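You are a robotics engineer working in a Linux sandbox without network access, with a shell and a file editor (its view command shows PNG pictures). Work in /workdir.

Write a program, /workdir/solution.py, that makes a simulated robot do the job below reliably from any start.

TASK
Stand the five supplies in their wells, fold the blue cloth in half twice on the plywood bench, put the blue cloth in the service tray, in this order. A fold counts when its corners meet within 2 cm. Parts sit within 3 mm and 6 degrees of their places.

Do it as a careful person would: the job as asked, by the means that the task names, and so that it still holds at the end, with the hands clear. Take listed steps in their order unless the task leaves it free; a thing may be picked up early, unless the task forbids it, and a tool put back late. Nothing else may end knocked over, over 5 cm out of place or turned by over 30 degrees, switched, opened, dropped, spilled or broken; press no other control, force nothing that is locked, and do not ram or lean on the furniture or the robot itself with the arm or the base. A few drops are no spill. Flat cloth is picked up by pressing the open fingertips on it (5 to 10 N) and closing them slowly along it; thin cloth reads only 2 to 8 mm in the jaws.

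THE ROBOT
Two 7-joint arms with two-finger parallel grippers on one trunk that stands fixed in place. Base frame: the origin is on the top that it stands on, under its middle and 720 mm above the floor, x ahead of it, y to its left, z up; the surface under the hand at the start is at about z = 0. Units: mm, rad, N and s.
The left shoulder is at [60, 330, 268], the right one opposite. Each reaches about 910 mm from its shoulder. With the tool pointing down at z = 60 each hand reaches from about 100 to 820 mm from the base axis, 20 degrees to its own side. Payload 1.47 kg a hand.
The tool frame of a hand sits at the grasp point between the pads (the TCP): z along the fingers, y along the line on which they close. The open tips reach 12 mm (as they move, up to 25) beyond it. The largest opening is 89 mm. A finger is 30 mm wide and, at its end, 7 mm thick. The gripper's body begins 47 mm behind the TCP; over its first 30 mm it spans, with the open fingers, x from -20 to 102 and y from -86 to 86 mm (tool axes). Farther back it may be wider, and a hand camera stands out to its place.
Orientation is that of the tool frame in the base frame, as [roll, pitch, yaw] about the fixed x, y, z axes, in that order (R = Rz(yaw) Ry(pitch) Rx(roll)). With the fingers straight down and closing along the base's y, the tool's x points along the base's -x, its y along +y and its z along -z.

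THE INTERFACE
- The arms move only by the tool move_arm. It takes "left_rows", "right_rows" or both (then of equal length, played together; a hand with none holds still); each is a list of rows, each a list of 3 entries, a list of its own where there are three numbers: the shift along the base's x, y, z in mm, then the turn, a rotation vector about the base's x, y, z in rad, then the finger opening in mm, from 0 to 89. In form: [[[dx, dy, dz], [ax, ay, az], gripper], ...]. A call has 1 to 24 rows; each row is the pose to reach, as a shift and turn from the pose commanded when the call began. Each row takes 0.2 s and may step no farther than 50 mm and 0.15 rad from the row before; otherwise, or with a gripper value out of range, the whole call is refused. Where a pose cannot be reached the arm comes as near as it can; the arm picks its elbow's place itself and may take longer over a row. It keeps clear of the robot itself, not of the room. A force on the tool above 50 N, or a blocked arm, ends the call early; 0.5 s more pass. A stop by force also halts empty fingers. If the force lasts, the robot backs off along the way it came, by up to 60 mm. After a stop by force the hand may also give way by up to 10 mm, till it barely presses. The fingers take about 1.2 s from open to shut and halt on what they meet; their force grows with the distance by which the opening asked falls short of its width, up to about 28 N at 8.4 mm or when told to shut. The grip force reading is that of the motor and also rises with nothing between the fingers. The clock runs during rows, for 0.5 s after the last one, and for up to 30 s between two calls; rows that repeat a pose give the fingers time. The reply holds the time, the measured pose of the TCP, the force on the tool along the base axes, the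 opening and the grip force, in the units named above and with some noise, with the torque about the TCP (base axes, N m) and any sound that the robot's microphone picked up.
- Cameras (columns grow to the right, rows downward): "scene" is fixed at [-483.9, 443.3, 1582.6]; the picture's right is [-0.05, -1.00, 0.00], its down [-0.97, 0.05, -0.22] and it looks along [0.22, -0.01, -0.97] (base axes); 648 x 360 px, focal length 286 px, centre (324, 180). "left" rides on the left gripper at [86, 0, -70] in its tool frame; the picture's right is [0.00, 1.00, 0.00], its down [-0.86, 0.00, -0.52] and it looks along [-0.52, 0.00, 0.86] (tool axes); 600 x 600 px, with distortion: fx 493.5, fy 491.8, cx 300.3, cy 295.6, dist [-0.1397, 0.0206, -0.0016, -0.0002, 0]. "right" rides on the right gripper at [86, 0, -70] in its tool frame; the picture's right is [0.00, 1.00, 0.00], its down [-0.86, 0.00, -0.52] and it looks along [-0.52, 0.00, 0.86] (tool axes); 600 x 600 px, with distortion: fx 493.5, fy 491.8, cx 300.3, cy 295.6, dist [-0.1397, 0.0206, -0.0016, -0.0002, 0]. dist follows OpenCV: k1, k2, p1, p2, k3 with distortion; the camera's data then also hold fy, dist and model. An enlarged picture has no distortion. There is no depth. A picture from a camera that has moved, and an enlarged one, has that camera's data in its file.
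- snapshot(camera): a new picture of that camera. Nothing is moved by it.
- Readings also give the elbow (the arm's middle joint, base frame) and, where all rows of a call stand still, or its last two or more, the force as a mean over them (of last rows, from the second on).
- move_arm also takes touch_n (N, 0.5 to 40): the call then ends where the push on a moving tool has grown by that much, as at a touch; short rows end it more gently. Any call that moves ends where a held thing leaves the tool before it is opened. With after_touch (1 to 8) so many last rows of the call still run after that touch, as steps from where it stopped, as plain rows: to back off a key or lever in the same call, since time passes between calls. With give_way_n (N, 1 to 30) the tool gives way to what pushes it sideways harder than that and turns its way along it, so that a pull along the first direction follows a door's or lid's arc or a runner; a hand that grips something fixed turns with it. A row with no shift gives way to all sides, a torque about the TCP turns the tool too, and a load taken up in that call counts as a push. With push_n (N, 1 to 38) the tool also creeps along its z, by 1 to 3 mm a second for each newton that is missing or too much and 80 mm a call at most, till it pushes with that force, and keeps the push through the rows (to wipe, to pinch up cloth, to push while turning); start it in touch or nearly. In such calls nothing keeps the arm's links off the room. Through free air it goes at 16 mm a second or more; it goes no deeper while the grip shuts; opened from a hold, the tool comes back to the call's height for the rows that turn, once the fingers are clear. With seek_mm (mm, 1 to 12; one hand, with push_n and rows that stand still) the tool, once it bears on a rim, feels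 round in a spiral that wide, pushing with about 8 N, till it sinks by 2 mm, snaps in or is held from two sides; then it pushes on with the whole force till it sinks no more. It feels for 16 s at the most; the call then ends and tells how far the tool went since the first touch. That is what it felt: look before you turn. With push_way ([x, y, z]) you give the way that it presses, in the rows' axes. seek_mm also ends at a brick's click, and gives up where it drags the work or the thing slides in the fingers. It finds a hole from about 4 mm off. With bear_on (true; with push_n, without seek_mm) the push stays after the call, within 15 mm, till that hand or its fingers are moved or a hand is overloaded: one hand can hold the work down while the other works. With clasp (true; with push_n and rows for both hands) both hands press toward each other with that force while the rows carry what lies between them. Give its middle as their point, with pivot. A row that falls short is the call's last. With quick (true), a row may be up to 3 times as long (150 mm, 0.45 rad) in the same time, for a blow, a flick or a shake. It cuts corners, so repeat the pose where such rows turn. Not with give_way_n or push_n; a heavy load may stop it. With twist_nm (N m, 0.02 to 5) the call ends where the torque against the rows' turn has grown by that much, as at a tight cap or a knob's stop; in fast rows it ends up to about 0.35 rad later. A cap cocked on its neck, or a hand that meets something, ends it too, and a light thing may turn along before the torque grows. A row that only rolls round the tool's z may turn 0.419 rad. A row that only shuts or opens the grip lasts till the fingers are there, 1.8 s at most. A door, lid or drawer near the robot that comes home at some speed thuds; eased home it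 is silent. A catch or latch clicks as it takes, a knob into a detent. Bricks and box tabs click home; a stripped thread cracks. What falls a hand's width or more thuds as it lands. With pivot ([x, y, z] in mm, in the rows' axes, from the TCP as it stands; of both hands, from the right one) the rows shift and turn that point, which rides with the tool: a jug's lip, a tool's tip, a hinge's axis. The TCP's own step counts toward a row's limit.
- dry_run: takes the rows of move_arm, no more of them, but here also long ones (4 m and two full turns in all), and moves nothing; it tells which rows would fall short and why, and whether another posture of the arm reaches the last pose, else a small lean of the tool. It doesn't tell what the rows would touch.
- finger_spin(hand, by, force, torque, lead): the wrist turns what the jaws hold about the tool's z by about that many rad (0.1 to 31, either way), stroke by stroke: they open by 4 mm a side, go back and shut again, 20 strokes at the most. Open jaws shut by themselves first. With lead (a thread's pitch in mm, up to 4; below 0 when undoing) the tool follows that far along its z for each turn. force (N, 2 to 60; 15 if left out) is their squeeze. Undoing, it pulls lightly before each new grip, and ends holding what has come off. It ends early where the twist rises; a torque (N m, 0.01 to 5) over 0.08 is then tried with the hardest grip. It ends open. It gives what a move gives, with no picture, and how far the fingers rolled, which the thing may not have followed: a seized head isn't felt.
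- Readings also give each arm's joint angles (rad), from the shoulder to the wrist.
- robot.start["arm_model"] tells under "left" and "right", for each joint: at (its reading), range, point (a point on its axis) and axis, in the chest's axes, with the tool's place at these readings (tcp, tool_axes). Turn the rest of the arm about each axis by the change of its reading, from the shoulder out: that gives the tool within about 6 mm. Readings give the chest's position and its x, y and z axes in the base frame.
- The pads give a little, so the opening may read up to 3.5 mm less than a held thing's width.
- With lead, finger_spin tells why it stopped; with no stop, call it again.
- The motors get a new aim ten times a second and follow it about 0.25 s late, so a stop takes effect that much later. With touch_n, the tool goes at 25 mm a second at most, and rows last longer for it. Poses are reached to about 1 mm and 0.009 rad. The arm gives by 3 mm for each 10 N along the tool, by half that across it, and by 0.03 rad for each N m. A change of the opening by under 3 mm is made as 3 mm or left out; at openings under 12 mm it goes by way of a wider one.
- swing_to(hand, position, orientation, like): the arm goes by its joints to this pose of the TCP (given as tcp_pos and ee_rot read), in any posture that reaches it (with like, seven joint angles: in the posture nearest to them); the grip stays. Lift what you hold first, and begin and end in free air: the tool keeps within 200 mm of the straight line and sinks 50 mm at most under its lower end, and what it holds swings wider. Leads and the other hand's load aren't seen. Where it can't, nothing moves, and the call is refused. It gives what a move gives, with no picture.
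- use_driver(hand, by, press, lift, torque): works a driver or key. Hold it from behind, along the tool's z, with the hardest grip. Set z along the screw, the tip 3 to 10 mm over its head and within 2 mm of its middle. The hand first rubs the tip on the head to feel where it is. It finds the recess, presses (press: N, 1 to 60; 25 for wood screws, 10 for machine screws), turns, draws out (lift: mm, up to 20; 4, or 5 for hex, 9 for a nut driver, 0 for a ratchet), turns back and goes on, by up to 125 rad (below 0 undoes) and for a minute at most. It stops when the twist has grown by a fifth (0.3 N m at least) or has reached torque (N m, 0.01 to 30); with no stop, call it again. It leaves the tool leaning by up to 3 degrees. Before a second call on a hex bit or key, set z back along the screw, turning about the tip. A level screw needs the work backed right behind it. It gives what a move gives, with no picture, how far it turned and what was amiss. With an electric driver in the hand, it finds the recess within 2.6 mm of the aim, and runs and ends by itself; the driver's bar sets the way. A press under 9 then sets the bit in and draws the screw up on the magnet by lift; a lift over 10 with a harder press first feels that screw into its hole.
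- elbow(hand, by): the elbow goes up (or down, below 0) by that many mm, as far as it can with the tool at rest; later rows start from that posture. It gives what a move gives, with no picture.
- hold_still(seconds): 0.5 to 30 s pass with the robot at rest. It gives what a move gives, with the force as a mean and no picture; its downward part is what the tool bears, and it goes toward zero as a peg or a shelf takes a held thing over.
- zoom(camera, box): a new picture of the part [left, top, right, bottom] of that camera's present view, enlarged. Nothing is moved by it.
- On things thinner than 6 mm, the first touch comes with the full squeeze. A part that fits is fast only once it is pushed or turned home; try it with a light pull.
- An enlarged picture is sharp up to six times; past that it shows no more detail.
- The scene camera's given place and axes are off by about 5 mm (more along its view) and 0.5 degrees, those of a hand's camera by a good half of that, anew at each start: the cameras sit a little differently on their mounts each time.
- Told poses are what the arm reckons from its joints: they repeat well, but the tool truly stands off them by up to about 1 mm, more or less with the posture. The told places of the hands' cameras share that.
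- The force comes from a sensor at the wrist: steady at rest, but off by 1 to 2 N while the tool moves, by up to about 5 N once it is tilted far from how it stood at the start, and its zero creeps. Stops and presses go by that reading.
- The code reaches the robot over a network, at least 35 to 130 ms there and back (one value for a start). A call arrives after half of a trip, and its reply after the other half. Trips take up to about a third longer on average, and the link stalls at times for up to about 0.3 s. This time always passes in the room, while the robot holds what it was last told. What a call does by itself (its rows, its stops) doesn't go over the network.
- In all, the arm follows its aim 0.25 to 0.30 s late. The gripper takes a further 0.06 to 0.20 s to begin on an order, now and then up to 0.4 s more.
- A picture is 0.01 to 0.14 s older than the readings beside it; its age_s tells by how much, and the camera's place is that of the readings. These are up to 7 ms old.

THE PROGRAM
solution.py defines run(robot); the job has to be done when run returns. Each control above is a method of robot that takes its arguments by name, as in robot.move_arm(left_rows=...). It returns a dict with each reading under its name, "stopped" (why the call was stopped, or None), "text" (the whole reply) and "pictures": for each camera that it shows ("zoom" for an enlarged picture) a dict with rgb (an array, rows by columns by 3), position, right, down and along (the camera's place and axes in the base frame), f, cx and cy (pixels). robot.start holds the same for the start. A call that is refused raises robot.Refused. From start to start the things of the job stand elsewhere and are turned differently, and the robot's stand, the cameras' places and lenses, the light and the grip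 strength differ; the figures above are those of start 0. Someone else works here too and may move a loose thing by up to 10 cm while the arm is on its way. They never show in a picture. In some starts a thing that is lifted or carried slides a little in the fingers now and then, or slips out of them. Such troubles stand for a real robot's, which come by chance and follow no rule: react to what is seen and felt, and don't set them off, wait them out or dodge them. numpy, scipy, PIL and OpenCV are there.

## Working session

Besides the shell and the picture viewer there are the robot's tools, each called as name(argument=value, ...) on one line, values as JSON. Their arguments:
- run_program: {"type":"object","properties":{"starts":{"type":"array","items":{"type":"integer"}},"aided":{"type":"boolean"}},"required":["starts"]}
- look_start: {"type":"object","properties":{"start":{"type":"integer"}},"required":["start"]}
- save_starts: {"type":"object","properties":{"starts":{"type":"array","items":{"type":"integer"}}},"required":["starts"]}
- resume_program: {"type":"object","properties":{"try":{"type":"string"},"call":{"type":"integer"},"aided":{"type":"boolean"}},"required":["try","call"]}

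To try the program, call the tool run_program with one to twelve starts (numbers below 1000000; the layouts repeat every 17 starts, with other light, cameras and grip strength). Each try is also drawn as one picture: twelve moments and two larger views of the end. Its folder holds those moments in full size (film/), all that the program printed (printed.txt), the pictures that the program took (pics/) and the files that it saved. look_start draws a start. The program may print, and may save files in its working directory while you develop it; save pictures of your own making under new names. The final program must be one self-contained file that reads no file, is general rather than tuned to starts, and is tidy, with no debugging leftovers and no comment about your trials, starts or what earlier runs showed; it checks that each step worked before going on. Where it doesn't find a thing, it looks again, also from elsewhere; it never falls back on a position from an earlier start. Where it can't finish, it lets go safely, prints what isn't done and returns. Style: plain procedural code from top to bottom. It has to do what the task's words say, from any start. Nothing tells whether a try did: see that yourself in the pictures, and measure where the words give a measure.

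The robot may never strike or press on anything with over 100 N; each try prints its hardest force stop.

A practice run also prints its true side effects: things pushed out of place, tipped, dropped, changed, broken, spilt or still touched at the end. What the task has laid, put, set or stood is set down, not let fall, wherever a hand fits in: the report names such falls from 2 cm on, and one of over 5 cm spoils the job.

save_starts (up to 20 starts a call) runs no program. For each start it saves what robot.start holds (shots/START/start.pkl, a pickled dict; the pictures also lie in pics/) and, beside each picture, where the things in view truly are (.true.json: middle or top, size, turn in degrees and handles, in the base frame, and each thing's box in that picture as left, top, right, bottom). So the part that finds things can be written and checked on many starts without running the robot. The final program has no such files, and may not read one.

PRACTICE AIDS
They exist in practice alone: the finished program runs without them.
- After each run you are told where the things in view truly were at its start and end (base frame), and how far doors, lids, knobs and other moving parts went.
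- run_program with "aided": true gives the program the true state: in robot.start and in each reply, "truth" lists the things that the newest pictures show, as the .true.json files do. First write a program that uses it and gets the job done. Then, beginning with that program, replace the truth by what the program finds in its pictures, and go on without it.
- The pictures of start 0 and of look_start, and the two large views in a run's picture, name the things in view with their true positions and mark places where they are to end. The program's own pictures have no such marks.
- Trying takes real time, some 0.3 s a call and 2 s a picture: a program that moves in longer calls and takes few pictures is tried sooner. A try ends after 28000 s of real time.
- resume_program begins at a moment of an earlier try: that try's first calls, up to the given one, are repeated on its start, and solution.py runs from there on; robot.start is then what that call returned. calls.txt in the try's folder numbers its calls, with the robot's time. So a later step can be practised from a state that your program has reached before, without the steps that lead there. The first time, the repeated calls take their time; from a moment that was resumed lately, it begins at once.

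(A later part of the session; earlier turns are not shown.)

View /workdir/runs/115_start101/film.png

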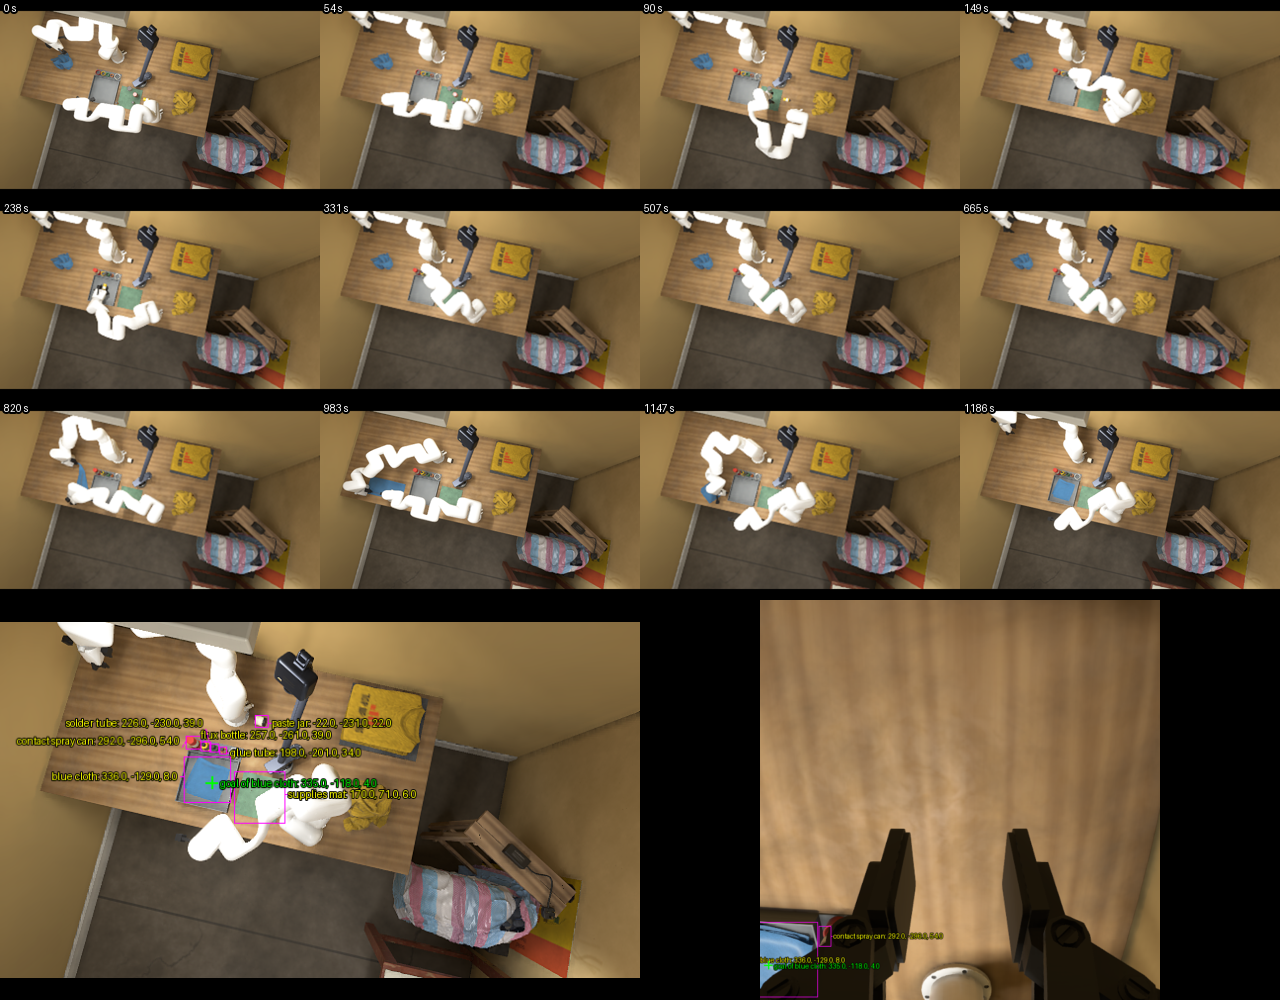

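```bash
cd /workdir; ls; wc -l src/*.py; cat src/0_debug.py src/1_motion.py src/2_tray.py
```

```text
__pycache__
build.sh
dev
pics
runs
shots
solution.py
src
start0
summ.py
   55 src/0_debug.py
  286 src/1_motion.py
  124 src/2_tray.py
  173 src/3_see_supplies.py
  297 src/4_supplies.py
  143 src/5_see_cloth.py
  246 src/6_cloth.py
  280 src/7_fold.py
   38 src/9_main.py
 1642 total
import pickle
import numpy as np
LOG = open('log.txt', 'a', buffering=1)
np.set_printoptions(precision=1, suppress=True, linewidth=200)
def note(*a): print(*a, file=LOG)
def log(r, hs, tag=''):
    for h in hs:
        p = pose(h)
        note(f"{r['time']:6.1f} {tag} {h[0]} {p[:3]} l{np.degrees(p[3:5]).round(1)} y{np.degrees(p[5]):.0f} F{S['frame'].T@r[h+'_wrist_force']} w{r[h+'_gripper_width']} T{(S['frame'].T@r[h+'_ft_torque']*1000).round()} q{np.round(r[h+'_joint angles'],1).tolist()}")
    std = ('time:', 'left_', 'right_', 'chest', 'left joints', 'right joints', 'stops so far')
    for l in r['text'].split('\n'):
        if not l.startswith(std): note('    >>', l)
def truth(name):
    for t in S.get('truth') or []:
        if t['name'] == name and 'centre' in t: return t
def true_corners(tag=''):
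    t = truth('blue cloth')
    if not t: return None
    C = np.array(t['own_corners']) @ S['frame']
    d = [round(size(C[i] - C[j])) for i, j in ((0, 1), (1, 2), (2, 3), (3, 0), (0, 2), (1, 3))]
    note('   CLOTH', tag, round(S['reply']['time']), C.round().astype(int).tolist(), d, t['lies_open'], t['top_z']); return C
def keep(tag, **what):
    S['n'] = S.get('n', 0) + 1
    file = f"K{S['n']:02d}_{tag}"
    pickle.dump(dict(what, truth=S.get('truth'), frame=S['frame'], tray=S.get('tray')), open(file + '.pkl', 'wb'))
    return file
def keep_cloth(tag, picture, top, low, outline, marks=()):
    C = true_corners(tag)
    name = keep(tag, picture=picture)
    im = np.ascontiguousarray(top[..., ::-1].astype(np.uint8))
    at = lambda p: tuple(int(x) for x in np.asarray(p)[:2] - low)
    if outline is not None: cv2.drawContours(im, [(outline - low).astype(np.int32)[:, None]], -1, (255, 255, 255), 1)
    for p in marks: cv2.circle(im, at(p), 7, (0, 255, 255), 1)
    for p in C if C is not None else []: cv2.circle(im, at(p), 4, (0, 0, 255), -1)
    cv2.imwrite(name + '.png', im[::-1])

def true_place(name):
    t = truth(name)
    return t and (np.array(t['centre']) @ S['frame'], t['tilt'])
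def keep_marked(tag, picture, points):
    im = np.ascontiguousarray(picture['rgb'][..., ::-1])
    for q in np.nan_to_num(project(picture, points)).astype(int): cv2.circle(im, tuple(map(int, q)), 4, (0, 255, 255), 1)
    cv2.imwrite(keep(tag, picture=picture) + '.jpg', im)

def check_cans(rows):
    if 'edge' not in S: return
    body = [[x, y, z] for z, xs, ys in ((24, (-15, 15), (-20, 20)), (-20, (-15, 15), (-55, 55)), (-47, (-20, 40, 102), (-86, -43, 0, 43, 86)), (-77, (-40, 40, 105), (-86, -43, 0, 43, 86)), (-130, (-50, 0, 50), (-50, 0, 50)), (-200, (-50, 0, 50), (-50, 0, 50))) for x in xs for y in ys if not (x > 50 and abs(y) > 50)]
    for hand, ps in rows.items():
        best = (999,)
        for p in ps:
            pts = p[:3] + np.array(body) @ axes(p).T
            for name, s in SUPPLIES.items():
                gap = np.maximum(np.linalg.norm(pts[:, :2] - well_of(name), axis=1) - s[0] / 2, pts[:, 2] - s[1] - 4).min()
                if gap < best[0]: best = (round(gap), name, p[:3].round().tolist())
        if best[0] < 45: note('   note CAN', hand, best)
from itertools import product

import cv2
import numpy as np
from scipy.optimize import least_squares
from scipy.spatial.transform import Rotation as Rot

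HANDS = ('left', 'right')
DEG = np.pi / 180
DOWN = np.diag([-1., 1., -1.])
SHOULDER_Z = 268
MAST_RADIUS = 55
CAMERA_AT = np.array([86., 0., -70.])
CAMERA_TILT = 31.15 * DEG
U, V, UP = np.array([1., 0.]), np.array([0., 1.]), np.array([0., 0., 1.])

# Seconds after which a fold that isn't quite good is left as it is, and after which the cloth is given up.
CONTENT_AFTER, GIVE_UP_AFTER = 800, 1100

# What is known while the program runs: the robot, its last reply, the bench frame and so on.
S = {}


# ---------------------------------------------------------------- geometry
# All places are in the bench frame: u along the bench, v across it, z up.
# A pose is [u, v, z, lean toward u, lean toward v, yaw, finger opening].

def size(v):
    return float(np.linalg.norm(v))


def unit(v):
    return np.asarray(v, float) / max(size(v), 1e-9)


def heading(v):
    return np.arctan2(v[1], v[0])


def way(angle):
    return np.array([np.cos(angle), np.sin(angle)])


def across(v):
    return np.array([-v[1], v[0]])


def turning(a, b):
    """The shortest rotation from one direction to another."""
    normal = np.cross(a, b)
    return Rot.from_rotvec(unit(normal) * np.arctan2(size(normal), np.dot(a, b))).as_matrix()


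def shoulder(hand):
    return (S['frame'].T @ [60, 330 if hand == 'left' else -330, 0])[:2]


def axes(p):
    return Rot.from_rotvec([p[4], -p[3], 0]).as_matrix() @ Rot.from_euler('z', p[5]).as_matrix() @ DOWN


def lean_and_yaw(R):
    lean = unit(R[:2, 2]) * np.arccos(np.clip(-R[2, 2], -1, 1))
    turn = Rot.from_rotvec([lean[1], -lean[0], 0]).as_matrix().T @ R @ DOWN
    return lean, np.arctan2(turn[1, 0], turn[0, 0])


def make_pose(hand, at, yaw, lean=(0, 0), grip=None):
    """A pose whose yaw is unwound into the range of the wrist."""
    outward = heading(np.asarray(at)[:2] - shoulder(hand))
    return np.array([*at, *lean, outward + (yaw - outward) % (2 * np.pi), S['grip'][hand] if grip is None else grip])


def pose_with(hand, at, R, grip=None):
    lean, yaw = lean_and_yaw(R)
    return make_pose(hand, at, yaw, lean, grip)


def pose(hand):
    """The present pose of a hand."""
    reply, frame = S['reply'], S['frame']
    at = frame.T @ reply[hand + '_tcp_pos']
    lean, yaw = lean_and_yaw(frame.T @ Rot.from_euler('xyz', reply[hand + '_ee_rot']).as_matrix())
    q = reply[hand + '_joint angles']
    wound = heading(at[:2] - shoulder(hand)) + np.pi + (q[6] + q[4] * np.cos(q[5])) * (1 if hand == 'left' else -1)
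    return np.array([*at, *lean, wound + (yaw - wound + np.pi) % (2 * np.pi) - np.pi, S['grip'][hand]])


def backed_off(p, distance):
    return np.array([*(p[:3] - axes(p)[:, 2] * distance), *p[3:]])


def shifted(p, by=(0, 0), up=0, grip=None):
    return np.array([p[0] + by[0], p[1] + by[1], p[2] + up, *p[3:6], p[6] if grip is None else grip])


def raised(p, z):
    return shifted(p, up=max(0, z - p[2]))


def tip_length(opening):
    return np.interp(opening, [40, 50, 60, 70, 80, 89], [24.5, 22.6, 21, 18.5, 15.5, 12])


def tip_height(p):
    """The height of the lowest corner of the fingertips."""
    R = axes(p)
    return p[2] + R[2, 2] * tip_length(p[6]) - 15 * abs(R[2, 0]) - (p[6] / 2 + 5) * abs(R[2, 1])


def stretch_of(hand, p):
    """The distance from shoulder to wrist that a pose needs."""
    z = axes(p)[:, 2]
    d = p[:3] - 247 * z - [*shoulder(hand), SHOULDER_Z]
    return size(d - 76 * unit(d - z * (d @ z)))


def in_reach(hand, p):
    return stretch_of(hand, p) < 623 - 14 * size(p[3:5])


def leaning(hand, at, point, yaw, toward=None, least=0, grip=None):
    """The pose that puts a point of the tool at a place, leaning no more than its reach needs."""
    toward = unit(np.asarray(at)[:2] - shoulder(hand) if toward is None else toward)
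    for angle in np.arange(least, 88, 2) * DEG:
        p = make_pose(hand, at, yaw, toward * angle, grip)
        p[:3] -= axes(p) @ point
        p[2] += max(0, 2 - tip_height(p))
        if in_reach(hand, p):
            break
    return p


def camera_pose(hand, at, target, yaw, grip=89):
    """The pose that has the hand's camera at a place, looking at a target."""
    along = unit(np.subtract(target, at))
    down = np.array([*way(yaw), 0])
    down = unit(down - along * (down @ along))
    c, s = np.cos(CAMERA_TILT), np.sin(CAMERA_TILT)
    R = np.array([np.cross(down, along), down, along]).T @ [[0, 1, 0], [-c, 0, -s], [-s, 0, c]]
    return pose_with(hand, at - R @ CAMERA_AT, R, grip)


# ---------------------------------------------------------------- motion

def before(seconds):
    return S['reply']['time'] < seconds


def opening(hand):
    return S['reply'][hand + '_gripper_width']


def rows_to(hand, poses):
    now, frame = pose(hand), S['frame']
    return [[(frame @ (p[:3] - now[:3])).tolist(),
             (frame @ Rot.from_matrix(axes(p) @ axes(now).T).as_rotvec()).tolist(),
             float(np.clip(p[6], 0, 89))] for p in poses]


def call(control, **arguments):
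    """Calls a control that moves the robot, and keeps its reply; False if it is refused or stopped."""
    try:
        S['reply'] = getattr(S['robot'], control)(**arguments)
    except S['robot'].Refused as e:  #DBG
        note('   note refused', control, e); return False  #DBG
    except S['robot'].Refused:
        return False
    return not S['reply']['stopped']


def move(paths, step=45., turn=0.135, **options):
    """Moves the hands together through their lists of poses; False if a call ended early."""
    stops = {hand: [pose(hand), *path] for hand, path in paths.items()}
    rows = {hand: [] for hand in paths}
    for i in range(min(map(len, paths.values()))):
        legs = {hand: stops[hand][i + 1] - stops[hand][i] for hand in paths}
        n = int(np.ceil(max(max(1, size(d[:3]) / step, (size(d[3:5]) + abs(d[5])) / turn) for d in legs.values())))
        for hand, d in legs.items():
            rows[hand] += [stops[hand][i] + d * k / n for k in range(1, n + 1)]
    check_cans(rows)  #DBG
    while any(rows.values()):
        batch = {hand: rows_to(hand, rows[hand][:24]) for hand in paths}
        n = min([len(r) for r in batch.values()] + [i for r in batch.values() for i, x in enumerate(r) if size(x[1]) > 2.4])
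        went = call('move_arm', **{hand + '_rows': r[:n] for hand, r in batch.items()}, **options)
        for hand in paths:
            S['grip'][hand] = rows[hand][n - 1][6]
            del rows[hand][:n]
        log(S['reply'], paths)  #DBG
        if not went or 'short by' in S['reply']['text']:
            return False
    return True


def rehearse(hand, poses):
    """What the robot says of a way through poses, without moving."""
    text = S['robot'].dry_run(**{hand + '_rows': rows_to(hand, poses)})['text']
    note('   dry', poses[-1][:3], np.round(poses[-1][3:6] / DEG), text[:230].replace('\n', ' '))  #DBG
    return text


def reachable(hand, poses):
    return 'short by' not in rehearse(hand, poses)


def elbow_up_joints(hand, p):
    """Rough joint angles of the plain posture, elbow up, for a pose."""
    side = 1 if hand == 'right' else -1
    wrist = p[:3] - 247 * axes(p)[:, 2] - [*shoulder(hand), SHOULDER_Z]
    outward, out = heading(wrist), size(wrist[:2]) - 60
    far = np.clip(np.hypot(out, wrist[2]), 120, 640)
    rise = np.arctan2(wrist[2], out) + np.arccos(np.clip((298**2 + far**2 - 351**2) / (2 * 298 * far), -1, 1))
    q2 = np.pi / 2 - rise - 0.18
    q4 = np.pi + 0.39 - np.arccos(np.clip((298**2 + 351**2 - far**2) / (2 * 298 * 351), -1, 1))
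    q6 = max(0.3, q4 - q2 - p[3:5] @ way(outward))
    q1 = outward + heading(S['frame'][:2, 0])
    return [float(q) for q in (side * q1, q2, 0, q4, 0, q6, side * (np.pi - p[5] + outward))]


def swing(hand, p):
    """Takes a hand through free air by its joints; False where there is no such way."""
    frame = S['frame']
    went = call('swing_to', hand=hand, position=(frame @ p[:3]).tolist(), like=elbow_up_joints(hand, p),
                orientation=Rot.from_matrix(frame @ axes(p)).as_euler('xyz').tolist())
    log(S['reply'], [hand], 'swing')  #DBG
    return went


def travel(hand, p):
    """Takes an empty hand through free air to a pose."""
    if swing(hand, p):
        return abs(p[6] - S['grip'][hand]) < 3 or move({hand: [p]})
    return move({hand: [p]})


# ---------------------------------------------------------------- cameras

def corrected(picture, error):
    """The picture with its camera shifted and turned a little, in its own axes."""
    R = np.array([picture['right'], picture['down'], picture['along']]).T
    right, down, along = (R @ Rot.from_rotvec(error[3:]).as_matrix()).T
    return dict(picture, position=picture['position'] + R @ error[:3], right=right, down=down, along=along)


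def in_frame(picture, frame):
    return dict(picture, **{key: frame.T @ picture[key] for key in ('position', 'right', 'down', 'along')})


def take_picture(hand):
    reply = S['robot'].snapshot(camera=hand)
    S['truth'] = reply.get('truth')  #DBG
    return corrected(in_frame(reply['pictures'][hand], S['frame']), S['camera error'].get(hand, np.zeros(6)))


def project(picture, points):
    """The pixels at which points appear; NaN for those far outside the view."""
    d = np.asarray(points, float) - picture['position']
    depth = d @ picture['along']
    depth = np.where(depth > 1, depth, np.nan)
    x, y = d @ picture['right'] / depth, d @ picture['down'] / depth
    k1, k2, p1, p2, k3 = picture.get('dist', np.zeros(5))
    r2 = x * x + y * y
    scale = np.where(r2 < 1.3, 1 + r2 * (k1 + r2 * (k2 + r2 * k3)), np.nan)
    return np.stack([picture['cx'] + picture['f'] * (x * scale + 2 * p1 * x * y + p2 * (r2 + 2 * x * x)),
                     picture['cy'] + picture.get('fy', picture['f']) * (y * scale + p1 * (r2 + 2 * y * y) + 2 * p2 * x * y)], -1)


def sample(image, pixels):
    """An image's values at a two-dimensional array of pixels; zero outside it."""
    pixels = np.nan_to_num(pixels, nan=-9).astype(np.float32)
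    return cv2.remap(image, pixels[..., 0], pixels[..., 1], cv2.INTER_LINEAR)


def colours_at(picture, points):
    return sample(picture['rgb'].astype(np.float32), project(picture, points))


def disc(diameter):
    return cv2.getStructuringElement(cv2.MORPH_ELLIPSE, (diameter, diameter))


def top_view(picture, low, high, z):
    """The picture as a map of the plane at height z, one pixel a millimetre; rows run along v."""
    u, v = np.meshgrid(np.arange(low[0], high[0]), np.arange(low[1], high[1]))
    return colours_at(picture, np.dstack([u, v, np.full(u.shape, z)]))



# ---------------------------------------------------------------- the tray and its wells

# Diameter, height, diameter of the cap, colours of body and cap, and the well's place along the row.
SUPPLIES = {
    'contact spray can': (38, 100, 35.4, 'red', 'red', 94.5),
    'flux bottle': (32, 70, 17.4, 'yellow', 'dark', 44.5),
    'solder tube': (24, 70, 22.0, 'green', 'dark', 0.5),
    'glue tube': (20, 60, 18.4, 'orange', 'dark', -39.5),
    'paste jar': (44, 48, 40.6, 'cream', 'dark', -91.5)}
WELL_AT = np.array([supply[5] for supply in SUPPLIES.values()])
RIM_RADIUS = np.array([supply[0] / 2 + 4.8 for supply in SUPPLIES.values()])
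RIM_Z, FLOOR_Z, WALL_Z, MAT_Z = 24, 4, 30, 12
TRAY_HALF, COMPARTMENT_HALF = np.array([122, 156]), 117


def rim_scores(top):
    """For each well, how much the surroundings of each pixel look like its bright rim."""
    bright = np.log(cv2.GaussianBlur(top.max(2), (0, 0), 0.7) + 20)
    ridges = cv2.morphologyEx(bright, cv2.MORPH_TOPHAT, disc(9)).clip(0, 0.3)
    r = np.hypot(*np.mgrid[-34:35, -34:35])
    scores = []
    for radius in RIM_RADIUS - 1.8:
        on, off = abs(r - radius) < 1.6, abs(abs(r - radius) - 4.5) < 1.5
        scores.append(cv2.filter2D(ridges, -1, on / on.sum() - off / off.sum()))
    return scores


def rough_wells(picture, low, high):
    """The centres of the row of wells to a millimetre or two, or None."""
    scores = rim_scores(top_view(picture, low, high, RIM_Z))
    ends = []
    for score in (scores[0], scores[-1]):
        rows, columns = np.nonzero((score == cv2.dilate(score, disc(9))) & (score > 0.02))
        ends.append(np.column_stack([columns, rows])[np.argsort(-score[rows, columns])[:60]])
    scores = [cv2.dilate(score, disc(5)) for score in scores]
    shares = (WELL_AT[:, None] - WELL_AT[0]) / (WELL_AT[-1] - WELL_AT[0])
    rows = [a + (b - a) * shares for a in ends[0] for b in ends[1] if abs(size(b - a) - np.ptp(WELL_AT)) < 9]
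    totals = [sum(score[round(y), round(x)] for score, (x, y) in zip(scores, row)) for row in rows]
    note('   row score', max(totals, default=0))  #DBG
    return rows[np.argmax(totals)] + low if rows and max(totals) > 0.5 else None


def rim_centre(picture, centre, radius):
    """The centre of a well from the outer edge of its rim, or None where too little of that is seen."""
    rays = way(np.arange(0, 360, 6) * DEG).T
    for reach in (2.6, 1.6):
        steps = np.arange(-reach, reach + 0.01, 0.1)
        inner, outer = [colours_at(picture, np.dstack([centre + rays[:, None] * (radius + steps + d)[:, None],
                                                       np.full((len(rays), len(steps)), RIM_Z)])) for d in (-0.6, 0.6)]
        contrast = cv2.GaussianBlur(np.linalg.norm(outer - inner, axis=2), (7, 1), 0)
        edge = steps[contrast.argmax(1)]
        fit = least_squares(lambda x: np.r_[rays @ x[:2] + x[2] - edge, x[2]], np.zeros(3), loss='cauchy', f_scale=0.2)
        centre = centre + fit.x[:2]
    return centre if np.mean((abs(fit.fun[:-1]) < 0.4) & (contrast.max(1) > 12)) > 0.7 else None


def wells_in(picture, low, high):
    """The centres of the wells that a picture shows well, by their number."""
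    rough = rough_wells(picture, low, high)
    centres = [] if rough is None else [rim_centre(picture, *well) for well in zip(rough, RIM_RADIUS)]
    return {k: centre for k, centre in enumerate(centres) if centre is not None}


def row_of(place):
    """The centres of the wells for a place [u, v, turn] of the row."""
    return place[:2] + np.outer(WELL_AT, way(place[2]))


def place_of(wells):
    """The place of the row that fits the centres of two or more wells."""
    numbers, centres = list(wells), np.array(list(wells.values()))
    along = unit((WELL_AT[numbers] - WELL_AT[numbers].mean()) @ centres)
    return np.array([*(centres.mean(0) - along * WELL_AT[numbers].mean()), heading(along)])


def set_row(place):
    S['row'], S['tray'] = place, place[:2] + across(way(place[2])) * 122 - way(place[2]) * 2


def find_tray():
    """Looks for the wells and sets the bench frame by their row; gives the picture that showed them."""
    for at in ((240, -40), (330, -220), (380, 60), (200, 150)):
        outward = heading(np.subtract(at, shoulder('left')))
        travel('left', camera_pose('left', np.array([*at, 560.]), [*at, 0], outward + 210 * DEG))
        picture = take_picture('left')
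        wells = wells_in(picture, np.subtract(at, 420), np.add(at, 420))
        if len(wells) >= 3:
            place = place_of(wells)
            S['frame'] = Rot.from_euler('z', place[2]).as_matrix()
            set_row(np.array([*(place[:2] @ S['frame'][:2, :2]), 0]))
            picture = in_frame(picture, S['frame'])
            S['grey'] = np.median(top_view(picture, S['tray'] - [90, 50], S['tray'] + [90, 120], FLOOR_Z), (0, 1))
            return picture
    return None


def camera_error(pictures):
    """The error of a camera's told place, and the row's place, from views of the wells from several sides."""
    seen = [(picture, k, project(picture, [*centre, RIM_Z])) for picture in pictures
            for k, centre in wells_in(picture, np.round(S['row'][:2]) - 170, np.round(S['row'][:2]) + 170).items()]

    def misfit(x):
        wells = np.column_stack([row_of(x[6:]), np.full(5, RIM_Z)])
        errors = [(project(corrected(picture, x[:6]), wells[k]) - pixel) * size(picture['position'] - wells[k]) / picture['f']
                  for picture, k, pixel in seen]
        return np.r_[np.ravel(errors) / 0.8, x[:3] / 2.5, x[3:6] / 0.004]
    fit = least_squares(misfit, np.r_[np.zeros(6), S['row']], x_scale='jac', loss='soft_l1', f_scale=2)
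    note('   camera', len(seen), np.round(fit.x[:3], 1).tolist(), np.round(fit.x[3:6] / DEG, 2).tolist(), np.round(fit.x[6:] * [1, 1, 1 / DEG], 2).tolist(), round(np.std(fit.fun[:-6]) * 0.8, 2))  #DBG
    return fit.x[:6], fit.x[6:], len(seen)


def calibrate(hand, views, pictures=()):
    """Finds how a hand's camera truly sits; each view is the camera's offset from the row, its height and a yaw."""
    pictures, middle = list(pictures), S['row'][:2]
    for u, v, z, yaw in views:
        travel(hand, camera_pose(hand, np.array([*(middle + [u, v]), z]), [*middle, RIM_Z], yaw * DEG))
        pictures.append(take_picture(hand))
        keep('cal', picture=pictures[-1], hand=hand, pose=pose(hand))  #DBG
    S['camera error'][hand], place, count = camera_error(pictures)
    if hand == 'left':
        set_row(place)
    return count >= 8
```

```bash
cd /workdir; cat src/3_see_supplies.py src/4_supplies.py
```

```text
# ---------------------------------------------------------------- seeing the supplies
# A supply's place is [u, v, z of its middle, tilt of its cap toward u, toward v].

# Logarithms of red and of blue over green, against the tray's grey, and how far each may stray.
COLOURS = {
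    'red': (0.85, -0.15, 0.35, 0.17), 'yellow': (0.15, -1.2, 0.15, 0.42), 'green': (-0.6, -0.6, 0.2, 0.2),
    'orange': (0.55, -0.78, 0.17, 0.26), 'cream': (0.05, -0.18, 0.1, 0.14), 'dark': (0.04, -0.02, 0.1, 0.1)}


def with_tones(picture):
    """The picture with maps of how much each pixel has of each colour, and of where the fingers leave it clear."""
    logs = np.log((cv2.GaussianBlur(picture['rgb'].astype(np.float32), (0, 0), 0.6) + 4) / (S['grey'] + 4)).astype(np.float32)
    a, b, light = logs[..., 0] - logs[..., 1], logs[..., 2] - logs[..., 1], logs.max(2)
    tones = {name: np.exp(-0.5 * (((a - c[0]) / c[2])**2 + ((b - c[1]) / c[3])**2)) for name, c in COLOURS.items()}
    tones['cream'] *= np.clip(light * 2.5 + 2.2, 0, 1)
    tones['dark'] *= np.clip(0.6 - light * 2, 0, 1)
    y, x = np.indices(light.shape)
    clear = ~((y > picture['cy'] + 85) & (abs(x - picture['cx']) > 160))
    return dict(picture, logs=logs, tones=tones, clear=clear.astype(np.float32))


def standing(name, at, rest=FLOOR_Z):
    return np.array([at[0], at[1], rest + SUPPLIES[name][1] / 2, 0, 0])


def lying(name, at, direction, rest=FLOOR_Z):
    return np.array([at[0], at[1], rest + SUPPLIES[name][0] / 2, *(unit(direction) * np.pi / 2)])


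def stands(place):
    return size(place[3:]) < np.pi / 4


def foot_and_axis(name, places):
    """The middle of a supply's bottom and the direction from there to its cap, for one place or many."""
    tilt = np.linalg.norm(places[..., 3:], axis=-1, keepdims=True)
    axis = np.concatenate([places[..., 3:] * np.sinc(tilt / np.pi), np.cos(tilt)], -1)
    return places[..., :3] - axis * SUPPLIES[name][1] / 2, axis


def half_height(name, places):
    tilt = np.linalg.norm(places[..., 3:], axis=-1)
    return (SUPPLIES[name][1] * abs(np.cos(tilt)) + SUPPLIES[name][0] * np.sin(tilt)) / 2


def both_ways(name, place):
    """A place and, for a lying supply, the one with its ends swapped about its label."""
    shift = foot_and_axis(name, place)[1] * SUPPLIES[name][1] * 0.07
    return [place] if stands(place) else [place, np.array([*(place[:3] + shift * [1, 1, 0]), *-place[3:]])]


def likeness(picture, name, places, blur):
    """How well a picture shows a supply at each of many places: by its colours and, with a blur, its edges."""
    diameter, height, cap_diameter, body, cap, _ = SUPPLIES[name]
    foot, axis = foot_and_axis(name, places)
    sight = picture['position'] - foot - axis * height * 0.7
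    sight /= np.linalg.norm(sight, axis=1, keepdims=True)
    facing = np.sum(sight * axis, 1, keepdims=True)
    side = np.sqrt(1.0001 - facing**2)
    near = (sight - axis * facing) / side
    aside = np.cross(axis, near)

    def pixels(level, width, angle):
        level, width, angle = [np.ravel(x)[:, None] for x in np.broadcast_arrays(level, width, angle)]
        return project(picture, foot[:, None] + axis[:, None] * level * height
                       + (near[:, None] * np.cos(angle) + aside[:, None] * np.sin(angle)) * width / 2)

    def mean(values, at):
        clear = sample(picture['clear'], at)
        return np.mean(values * clear + 0.25 * (1 - clear), 1, keepdims=True)

    def colour(tone, *points):
        at = pixels(*points)
        return mean(sample(picture['tones'][tone], at), at)

    def edge(level, width, angle, step):
        at = pixels(level, width, angle)
        along = pixels(np.add(level, step[0]), width, np.add(angle, step[1])) - at
        normal = along[..., ::-1] * [1, -1] * blur / (np.linalg.norm(along, axis=2, keepdims=True) + 1e-9)
        contrast = np.linalg.norm(sample(picture['logs'], at + normal) - sample(picture['logs'], at - normal), axis=2)
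        return mean(contrast / (contrast + 0.3), at)

    fan = np.linspace(-0.7, 0.7, 3 if blur else 1) if blur else 0
    around, top = np.arange(8) * np.pi / 4, np.clip(facing, 0, 1)
    parts = [(side * 1.5, colour(body, [[0.12], [0.28]], diameter, fan)), (side, colour('cream', [[0.45], [0.62]], diameter, fan)),
             (side * 0.5, colour(cap, 0.9, cap_diameter, fan)), (top, colour(cap, 1, cap_diameter * 0.65, around[::1 if blur else 4]))]
    if blur:
        front, flanks = np.linspace(-1.2, 1.2, 7), [-np.pi / 2, np.pi / 2]
        parts += [(side * 1.5, edge(np.linspace(0.06, 0.74, 7)[:, None], diameter, flanks, (0.01, 0))),
                  (side * 0.5, edge([[0.85], [0.94]], cap_diameter, flanks, (0.01, 0))),
                  (side * 1.5, edge([[0.38], [0.69]], diameter, front, (0, 0.02))),
                  (0.7, edge(0.785, cap_diameter, front, (0, 0.02))),
                  (0.7, edge(1, cap_diameter - 1.5, front, (0, 0.02))),
                  (top * 1.5, edge(1, cap_diameter - 1.5, front + np.pi, (0, 0.02)))]
    missing = side * np.clip(1 - np.minimum(parts[0][1], parts[1][1]) / 0.3, 0, 1)
    return (sum(weight * value for weight, value in parts) / sum(weight for weight, _ in parts) * (1 - 0.5 * missing))[:, 0]


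def agreement(pictures, name, places, blur):
    """The likeness in the two pictures that show each place best."""
    return np.sort([likeness(picture, name, places, blur) for picture in pictures], 0)[-2:].mean(0)


def refine(pictures, name, places, stages, free=False):
    """Climbs from several places to the best fit; each stage is a step in millimetres and a blur in pixels.

    The supply slides and turns on what it rests on; if free, it also rises and tilts."""
    moves = np.stack(np.meshgrid(*[[0, -1, 1]] * (5 if free else 3)), -1).reshape(3**(5 if free else 3), -1)
    places = np.array(places)
    for step, blur in stages:
        if free:
            tried = places[:, None] + moves * step * [1, 1, 1, 0.035, 0.035]
        else:
            tilt = (places[:, 3:4] + 1j * places[:, 4:]) * np.exp(0.035j * step * moves[:, 2])
            tried = np.dstack([places[:, None, :3] + moves * [step, step, 0], tilt.real, tilt.imag])
        scores = agreement(pictures, name, tried.reshape(-1, 5), blur).reshape(len(places), -1)
        scores -= abs(tried[..., 2] - half_height(name, tried) - WALL_Z / 2) > WALL_Z / 2 + 4
        order = np.argsort(-scores.max(1))[:max(3, len(places) * 2 // 3)]
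        places, best = tried[order, scores.argmax(1)[order]], scores.max()
    return places[0], best


def search(pictures, name):
    """A supply's likeliest place on the bench, and how well it fits there."""
    low, high, starts = (-220, -140), S['tray'] + [250, 270], []
    for step, shapes in ((5, [standing(name, (0, 0))]), (8, [lying(name, (0, 0), way(k * np.pi / 8)) for k in range(16)])):
        grid = np.stack(np.meshgrid(np.arange(low[0], high[0], step), np.arange(low[1], high[1], step), 2, 0, 0), -1).reshape(-1, 5)
        grid = grid[np.linalg.norm(grid, axis=1) > MAST_RADIUS]
        scores = np.concatenate([agreement(pictures, name, grid + shape, 0) for shape in shapes])
        places = np.vstack([grid + shape for shape in shapes])[np.argsort(-scores)[:1500]]
        scores = agreement(pictures, name, places, 4)
        for _ in range(4):
            place = places[np.argmax(scores)]
            scores[np.linalg.norm(places[:, :2] - place[:2], axis=1) < 12] = 0
            in_tray = np.all(abs(place[:2] - S['tray']) < TRAY_HALF)
            for rest in [FLOOR_Z] if in_tray else [0, MAT_Z]:
                starts += both_ways(name, place + [0, 0, rest - FLOOR_Z - 2, 0, 0])
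    stages = [(3, 3)] * 3 + [(1.5, 2)] * 3 + [(0.7, 1.2)] * 3
    flat, score = refine(pictures, name, starts, stages)
    if score < 0.62:
        tilted, better = refine(pictures, name, [flat] + starts, [(4, 4)] * 3 + stages, True)
        if better > score + 0.08:
            return tilted, better
    return flat, score


def survey(names, turn):
    """Looks over the bench from four sides, a little differently each turn; gives the places of the named supplies."""
    tray, pictures = S['tray'], []
    for at, target in (((110, 430, 400), (90, 150)), ((230, 160, 500), (90, 160)),
                       ((*(tray + [90, 60]), 380), tray - [110, 0]), ((*(tray + [10, 250]), 380), tray)):
        at = np.add(at, [*way(turn * 2.1) * 40 * min(turn, 1), 0])
        travel('left', camera_pose('left', at, [*target, 0], heading(target - at[:2])))
        pictures.append(with_tones(take_picture('left')))
        keep('survey', picture={k: v for k, v in pictures[-1].items() if k not in ('logs', 'tones', 'clear')}, grey=S['grey'])  #DBG
    places = {}
    for name in names:
        place, score = search(pictures, name)
        note('   found', name, place, round(score, 2), true_place(name))  #DBG
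        if score > 0.5 - 0.02 * min(turn, 5):
            places[name] = place
    return places


def look_closely(name, place):
    """A supply's exact place from where the left hand is, or None if it isn't seen near that place."""
    picture = take_picture('left')
    keep('close', picture=picture, grey=S['grey'], name=name, place=place)  #DBG
    found, score = refine([with_tones(picture)], name, both_ways(name, place), [(2.5, 5)] * 2 + [(1.2, 3)] * 2 + [(0.4, 1.3)] * 3)
    note('   close', name, found, round(score, 2), true_place(name))  #DBG
    return found if score > 0.42 and size(found[:2] - place[:2]) < 7 and size(found[3:] - place[3:]) < 0.4 else None


# ---------------------------------------------------------------- handling the supplies (left hand)

def top_of(name, place):
    return place[2] + half_height(name, place)


def well_of(name):
    return row_of(S['row'])[list(SUPPLIES).index(name)]


def is_in_well(name, place):
    return size(place[3:]) < 0.12 and size(place[:3] - standing(name, well_of(name))[:3]) < 6


def compartment():
    return S['tray'] + across(way(S['row'][2])) * 34


def squared(axis):
    """The nearest upright or level direction."""
    return UP if axis[2] > np.cos(np.pi / 4) else unit(axis * [1, 1, 0])


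def grasp_pose(name, place, yaw, lean, along=0):
    """Open fingers round the top of a standing supply, or round a lying one at a distance from its middle."""
    diameter, height = SUPPLIES[name][:2]
    foot, axis = foot_and_axis(name, place)
    level = height - min(height - 35, 21) if stands(place) else height * 0.45 + along
    R = turning(squared(axis), axis) @ axes([0, 0, 0, *lean, yaw])
    p = backed_off(pose_with('left', foot + axis * level, R, diameter), tip_length(diameter) - 12)
    return shifted(p, up=max(0, place[2] - half_height(name, place) + 2.5 - tip_height(p)), grip=diameter + 18)


def clearance(p, others, load=()):
    """How far the fingers, the gripper's body and points of its load stay from the tray's walls and the other supplies."""
    fingers = [[x, side * (p[6] / 2 + y), z] for x in (-15, 0, 15) for side in (-1, 1) for y, z in ((0, 24), (7, 24), (11, 0), (20, -25))]
    body = [[x, y, -47] for x in (-37, 0, 37) for y in (-75, -50, -25, 0, 25, 50, 75)] + [[70, 0, -47], [102, 0, -47]]
    points = p[:3] + np.array([*fingers, *body, *load]) @ axes(p).T
    inside = abs(p[:2] - compartment()).max() < COMPARTMENT_HALF
    aside = COMPARTMENT_HALF - abs(points[:, :2] - compartment()).max(1) if inside else (abs(points[:, :2] - S['tray']) - TRAY_HALF).max(1)
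    gaps = [np.maximum(aside, points[:, 2] - np.where(inside | (points[:, 1] > S['row'][1] + 30), WALL_Z, RIM_Z))]
    for name, place in others.items():
        foot, axis = foot_and_axis(name, place)
        level = (points - foot) @ axis
        out = np.linalg.norm(points - foot - np.outer(level, axis), axis=1) - SUPPLIES[name][0] / 2
        gaps.append(np.max([out, -level, level - SUPPLIES[name][1]], 0))
    return min(np.min(gaps), 18)


def choose_grasp(name, place, grips, others):
    """Brings the hand near a supply for the plainest grip (yaw, lean, distance from the middle) that is clear and in reach.

    Each further try at a supply favours another yaw and strays more from the plainest grip."""
    tries = S['tries'][name]
    favoured = heading(place[:2] - shoulder('left')) + np.pi + (0, -0.8, 0.8, -1.4, 1.4)[tries % 5]
    poses = [grasp_pose(name, place, *grip) for grip in grips]
    gaps = [clearance(p, others) for p in poses]
    costs = [abs(p[5] - favoured) + 3 * size(p[3:5]) + max(grip[2] / 40, -grip[2] / 15) - min(gap, 12) / 3 + np.random.rand() * tries / 3
             for p, grip, gap in zip(poses, grips, gaps)]
    for k in np.argsort(costs)[:150]:
        if gaps[k] < -3 or 'no clear posture' in rehearse('left', [poses[k]]):
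            continue
        approach = [backed_off(poses[k], distance) for distance in (100, 100, 75, 48, *range(44, -5, -4))]
        if swing('left', raised(approach[0], 200)) and reachable('left', approach) and move({'left': approach[:2]}):
            return grips[k]
    return None


def holds(name):
    return -5 < opening('left') - SUPPLIES[name][0] < 3


def release(name):
    p = shifted(pose('left'), grip=min(SUPPLIES[name][0] + 14, 89))
    move({'left': [p]})
    move({'left': [backed_off(p, 45), raised(backed_off(p, 60), 150)]}, step=30)


def pick_up(name, place, grips, others):
    """Takes hold of a supply, and takes note of how it sits in the fingers."""
    grip = choose_grasp(name, place, grips, others)
    seen = None if grip is None else look_closely(name, place)
    if seen is None:
        return False
    turn = 0 if stands(place) else heading(seen[3:]) - heading(place[3:])
    p = grasp_pose(name, seen, grip[0] + turn, size(grip[1]) * way(heading(grip[1]) + turn), grip[2])
    move({'left': [backed_off(p, 48)]})
    move({'left': [backed_off(p, 12), p]}, step=5, touch_n=5)
    reached, (foot, axis) = pose('left'), foot_and_axis(name, seen)
    S['foot'], S['axis'] = (foot - reached[:3]) @ axes(reached), axis @ axes(reached)
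    if size(reached[:3] - p[:3]) < 9:
        move({'left': [shifted(reached, grip=SUPPLIES[name][0] - 12)]})
        if holds(name):
            return True
    release(name)
    return False


def held_axis():
    return axes(pose('left')) @ S['axis']


def held_pose(foot, axis, turn=0):
    """The pose that tips the held supply's axis into a direction, turns it about the vertical and has its bottom at a place."""
    R = Rot.from_euler('z', turn).as_matrix() @ turning(held_axis(), axis) @ axes(pose('left'))
    return pose_with('left', foot - R @ S['foot'], R)


def lower(by, force=4):
    """Lowers the left hand till it touches something; False if the arm can't go that way."""
    move({'left': [shifted(pose('left'), up=-by)]}, step=2.5, touch_n=force)
    return 'short by' not in S['reply']['text']


def set_down(name):
    """Lowers the held supply till it rests, moving toward the tray's middle if the arm can't; then lets go."""
    for _ in range(3):
        p = pose('left')
        if not holds(name) or lower(p[2] + axes(p)[2] @ S['foot'] + 2):
            break
        p = shifted(pose('left'), up=15)
        move({'left': [p, shifted(p, unit(compartment() - p[:2]) * 40)]})
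    release(name)


def carry(name, goal, others, onward=()):
    """Carries the held supply, no higher than its way needs, to a pose from which the onward ones are in reach."""
    (diameter, height), start = SUPPLIES[name][:2], pose('left')
    rim = np.column_stack([way(np.arange(8) * np.pi / 4).T * diameter / 2, np.zeros(8)]) @ turning(UP, S['axis']).T
    load = np.vstack([S['foot'] + S['axis'] * level + rim for level in np.linspace(0, height, 5)])

    def path(lift):
        high = shifted(start, up=lift)
        return [high, shifted(high, (goal[:2] - start[:2]) * 0.3), raised(goal, high[2]), goal]

    def room(lift):
        return min(clearance(p, others, load) for a, b in zip(path(lift), path(lift)[1:3]) for p in np.linspace(a, b, 16))
    high, *rest = path(max(range(30, 160, 10), key=lambda lift: room(lift) - lift / 25))
    move({'left': [shifted(start, up=12), high]}, step=25)
    if holds(name) and not reachable('left', [*np.linspace(rest[0], rest[1], 12), goal, *onward]):
        move({'left': [shifted(high, up=50)]}, step=25)
        if not holds(name) or not swing('left', raised(goal, high[2] + 50)):
            return False
        rest = [goal]
    return holds(name) and move({'left': rest}, step=25) and holds(name)


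def free_lane(others):
    """The place in the compartment where a lying supply has the most room to be taken at a slant."""
    def room(spot):
        lane = np.linspace(spot - V * 50, spot + V * 130, 10)
        return min([np.linalg.norm(lane - place[:2], axis=1).min() for place in others.values() if place[1] > S['row'][1] + 20] + [90])
    return max((compartment() + [u, -30] for u in (0, -50, 50)), key=room)


def roll_aside(name, place, others):
    """Rolls a lying supply a little away from what it lies against, by three light strokes of the shut fingers."""
    def room(side):
        return clearance(grasp_pose(name, place + [*side * 27, 0, 0, 0], heading(place[3:]), (0, 0)), others) + side @ unit(compartment() - place[:2])
    side = max((across(unit(place[3:])) * sign for sign in (1, -1)), key=room)
    for yaw in heading(place[3:]) + np.array([0, np.pi]):
        above = make_pose('left', (*(place[:2] - side * 3), top_of(name, place) + tip_length(0) + 8), yaw, grip=0)
        if move({'left': [shifted(pose('left'), grip=0)]}) and swing('left', raised(above, 200)) and reachable('left', [above]):
            for stroke in range(3):
                move({'left': [shifted(above, side * 9 * stroke)] * 2})
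                lower(16, 1.5)
                p = pose('left')
                move({'left': [p, p, p, shifted(p, side * 18)]}, step=3, push_n=4)
                move({'left': [shifted(pose('left'), up=12)]})
            move({'left': [raised(pose('left'), 150)]})
            break
    return None


def lay_in_tray(name, place, others):
    """Moves a lying supply to the compartment, its cap toward the front; gives the place where it was left, or None."""
    (diameter, height), along = SUPPLIES[name][:2], unit(place[3:])
    grips = [(heading(along) + turn, (along * a + across(along) * b) * DEG, s)
             for turn in (0, np.pi) for a in (0, -15, 15, -30, 30) for b in (0, -14, 14) for s in np.array([0, 0.2, -0.2, -0.33]) * height]
    if max(clearance(grasp_pose(name, place, *grip), others) for grip in grips) < -1 or S['tries'][name] % 6 == 5:
        return roll_aside(name, place, others)
    if not pick_up(name, place, grips, others):
        return None
    spot, axis = free_lane(others), squared(held_axis())
    for direction in (V, unit(axis[:2])):
        goal = held_pose((*(spot - direction * height / 2), FLOOR_Z + diameter / 2 + 16), axis, heading(direction) - heading(axis))
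        if 'no clear posture' not in rehearse('left', [raised(goal, 130)]):
            break
    carried = carry(name, goal, others)
    set_down(name)
    return lying(name, spot, direction) if carried else None


def slanted_grip(place):
    return heading(place[3:]), unit(place[3:]) * -54 * DEG, 0


def can_be_stood_up(name, place, others):
    return (np.all(abs(place[:2] - compartment() + V * 30) < [70, 30]) and size(place[3:] - V * np.pi / 2) < 0.6
            and clearance(grasp_pose(name, place, *slanted_grip(place)), others) > 2)


def stand_up(name, place, others):
    """Takes a supply that lies in the compartment at a slant and tips it upright; gives the place where it was left, or None."""
    if not pick_up(name, place, [slanted_grip(place)], others):
        return None
    spot = np.array([place[0], compartment()[1] + 55])
    path = [shifted(pose('left'), up=45), held_pose((*spot, 60), UP), held_pose((*spot, FLOOR_Z + 16), UP)]
    carried = move({'left': path}, step=30) and holds(name)
    set_down(name)
    return standing(name, spot) if carried else None


def well_grip(name):
    """The yaw and slant that keep the hand off the right arm's pedestal at a well, and that well within reach."""
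    well = well_of(name)
    if size(well - shoulder('right')) < 205:
        return 212 * DEG, 8 * DEG
    return np.pi, -size(leaning('left', (*well, SUPPLIES[name][1] + 40), [0, 0, 12], np.pi, U)[3:5])


def put_in_well(name, place, others):
    """Takes a standing supply and lowers it into its well; gives the place where it was left, or None."""
    well, (yaw, slant) = well_of(name), well_grip(name)
    if not pick_up(name, place, [(angle, way(angle) * slant, 0) for angle in np.arange(0, 360, 12) * DEG], others):
        return None
    hover = held_pose((*well, RIM_Z + 14), UP, yaw - pose('left')[5])
    seat, ready = shifted(hover, up=FLOOR_Z - RIM_Z - 14), shifted(hover, V * 65, 10)
    if not carry(name, ready, others, [hover, seat]):
        set_down(name)
        return None
    if move({'left': [hover, hover]}, step=5, touch_n=6) and lower(hover[2] - seat[2] + 4, 6):
        gap = pose('left')[2] - seat[2]
        note('   gap', round(gap, 1))  #DBG
        if gap > 5 and holds(name):
            move({'left': [pose('left')] * 3}, push_n=10, seek_mm=6, push_way=[0, 0, -1])
            note('   gap after seek', round(pose('left')[2] - seat[2], 1))  #DBG
        if pose('left')[2] - seat[2] < max(7, gap - 14) or not holds(name):
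            release(name)
            return standing(name, well)
    spot, p = free_lane(others) + V * 50, raised(pose('left'), hover[2] + 15)
    move({'left': [p]})
    move({'left': [shifted(p, spot - p[:2])]}, step=30)
    set_down(name)
    return None


def check_wells(names):
    """Looks at the row of wells and takes note of where it is now; gives those of the names that stand in their wells."""
    middle = S['row'][:2]
    travel('left', camera_pose('left', np.array([*(middle + V * 130), 290]), [*middle, RIM_Z], 270 * DEG))
    picture = take_picture('left')
    keep('wells', picture=picture, grey=S['grey'])  #DBG
    centres = wells_in(picture, np.round(middle) - 230, np.round(middle) + 230)
    if len(centres) > 1:
        set_row(place_of(centres))
    picture, stages = with_tones(picture), [(2.5, 5)] * 2 + [(1.2, 3)] * 2 + [(0.4, 1.3)] * 3
    fits = {name: refine([picture], name, [standing(name, well_of(name))], stages) for name in names}
    note('   wells', list(centres), S['row'] * [1, 1, 1 / DEG], [(name[:4], round(size(place[:2] - well_of(name)), 1), round(score, 2)) for name, (place, score) in fits.items()])  #DBG
    return [name for name, (place, score) in fits.items() if score > 0.42 and is_in_well(name, place)]


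def urgency(name, place):
    """Standing supplies go first, the tallest before the others; then those that lie in the tray."""
    return top_of(name, place) + 100 * stands(place) + 50 * np.all(abs(place[:2] - S['tray']) < TRAY_HALF)


def stand_supplies():
    """Brings every supply to its well; gives the names of those that aren't there."""
    done, places, surveys, S['tries'] = [], {}, 0, dict.fromkeys(SUPPLIES, 0)
    for _ in range(80):
        if len(done) == len(SUPPLIES) or surveys > 20:
            break
        waiting = [name for name in places if name not in done]
        if not waiting:
            places = {name: standing(name, well_of(name)) for name in done}
            places.update(survey([name for name in SUPPLIES if name not in done], surveys))
            done = [name for name in places if is_in_well(name, places[name])]
            surveys += 1
            continue
        name = max(waiting, key=lambda n: urgency(n, places[n]) - 200 * (S['tries'][n] // 3))
        place = places.pop(name)
        note('== ', name, place, round(S['reply']['time']))  #DBG
        step = put_in_well if stands(place) else stand_up if can_be_stood_up(name, place, places) else lay_in_tray
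        place = step(name, place, places)
        S['tries'][name] += place is None or step is lay_in_tray
        if place is None:
            places = {}
        elif is_in_well(name, place):
            seen = check_wells(done + [name])
            places = {**places, name: place} if len(seen) > len(done) else {}
            done = seen
        else:
            places[name] = place
    return [name for name in SUPPLIES if name not in done]
```

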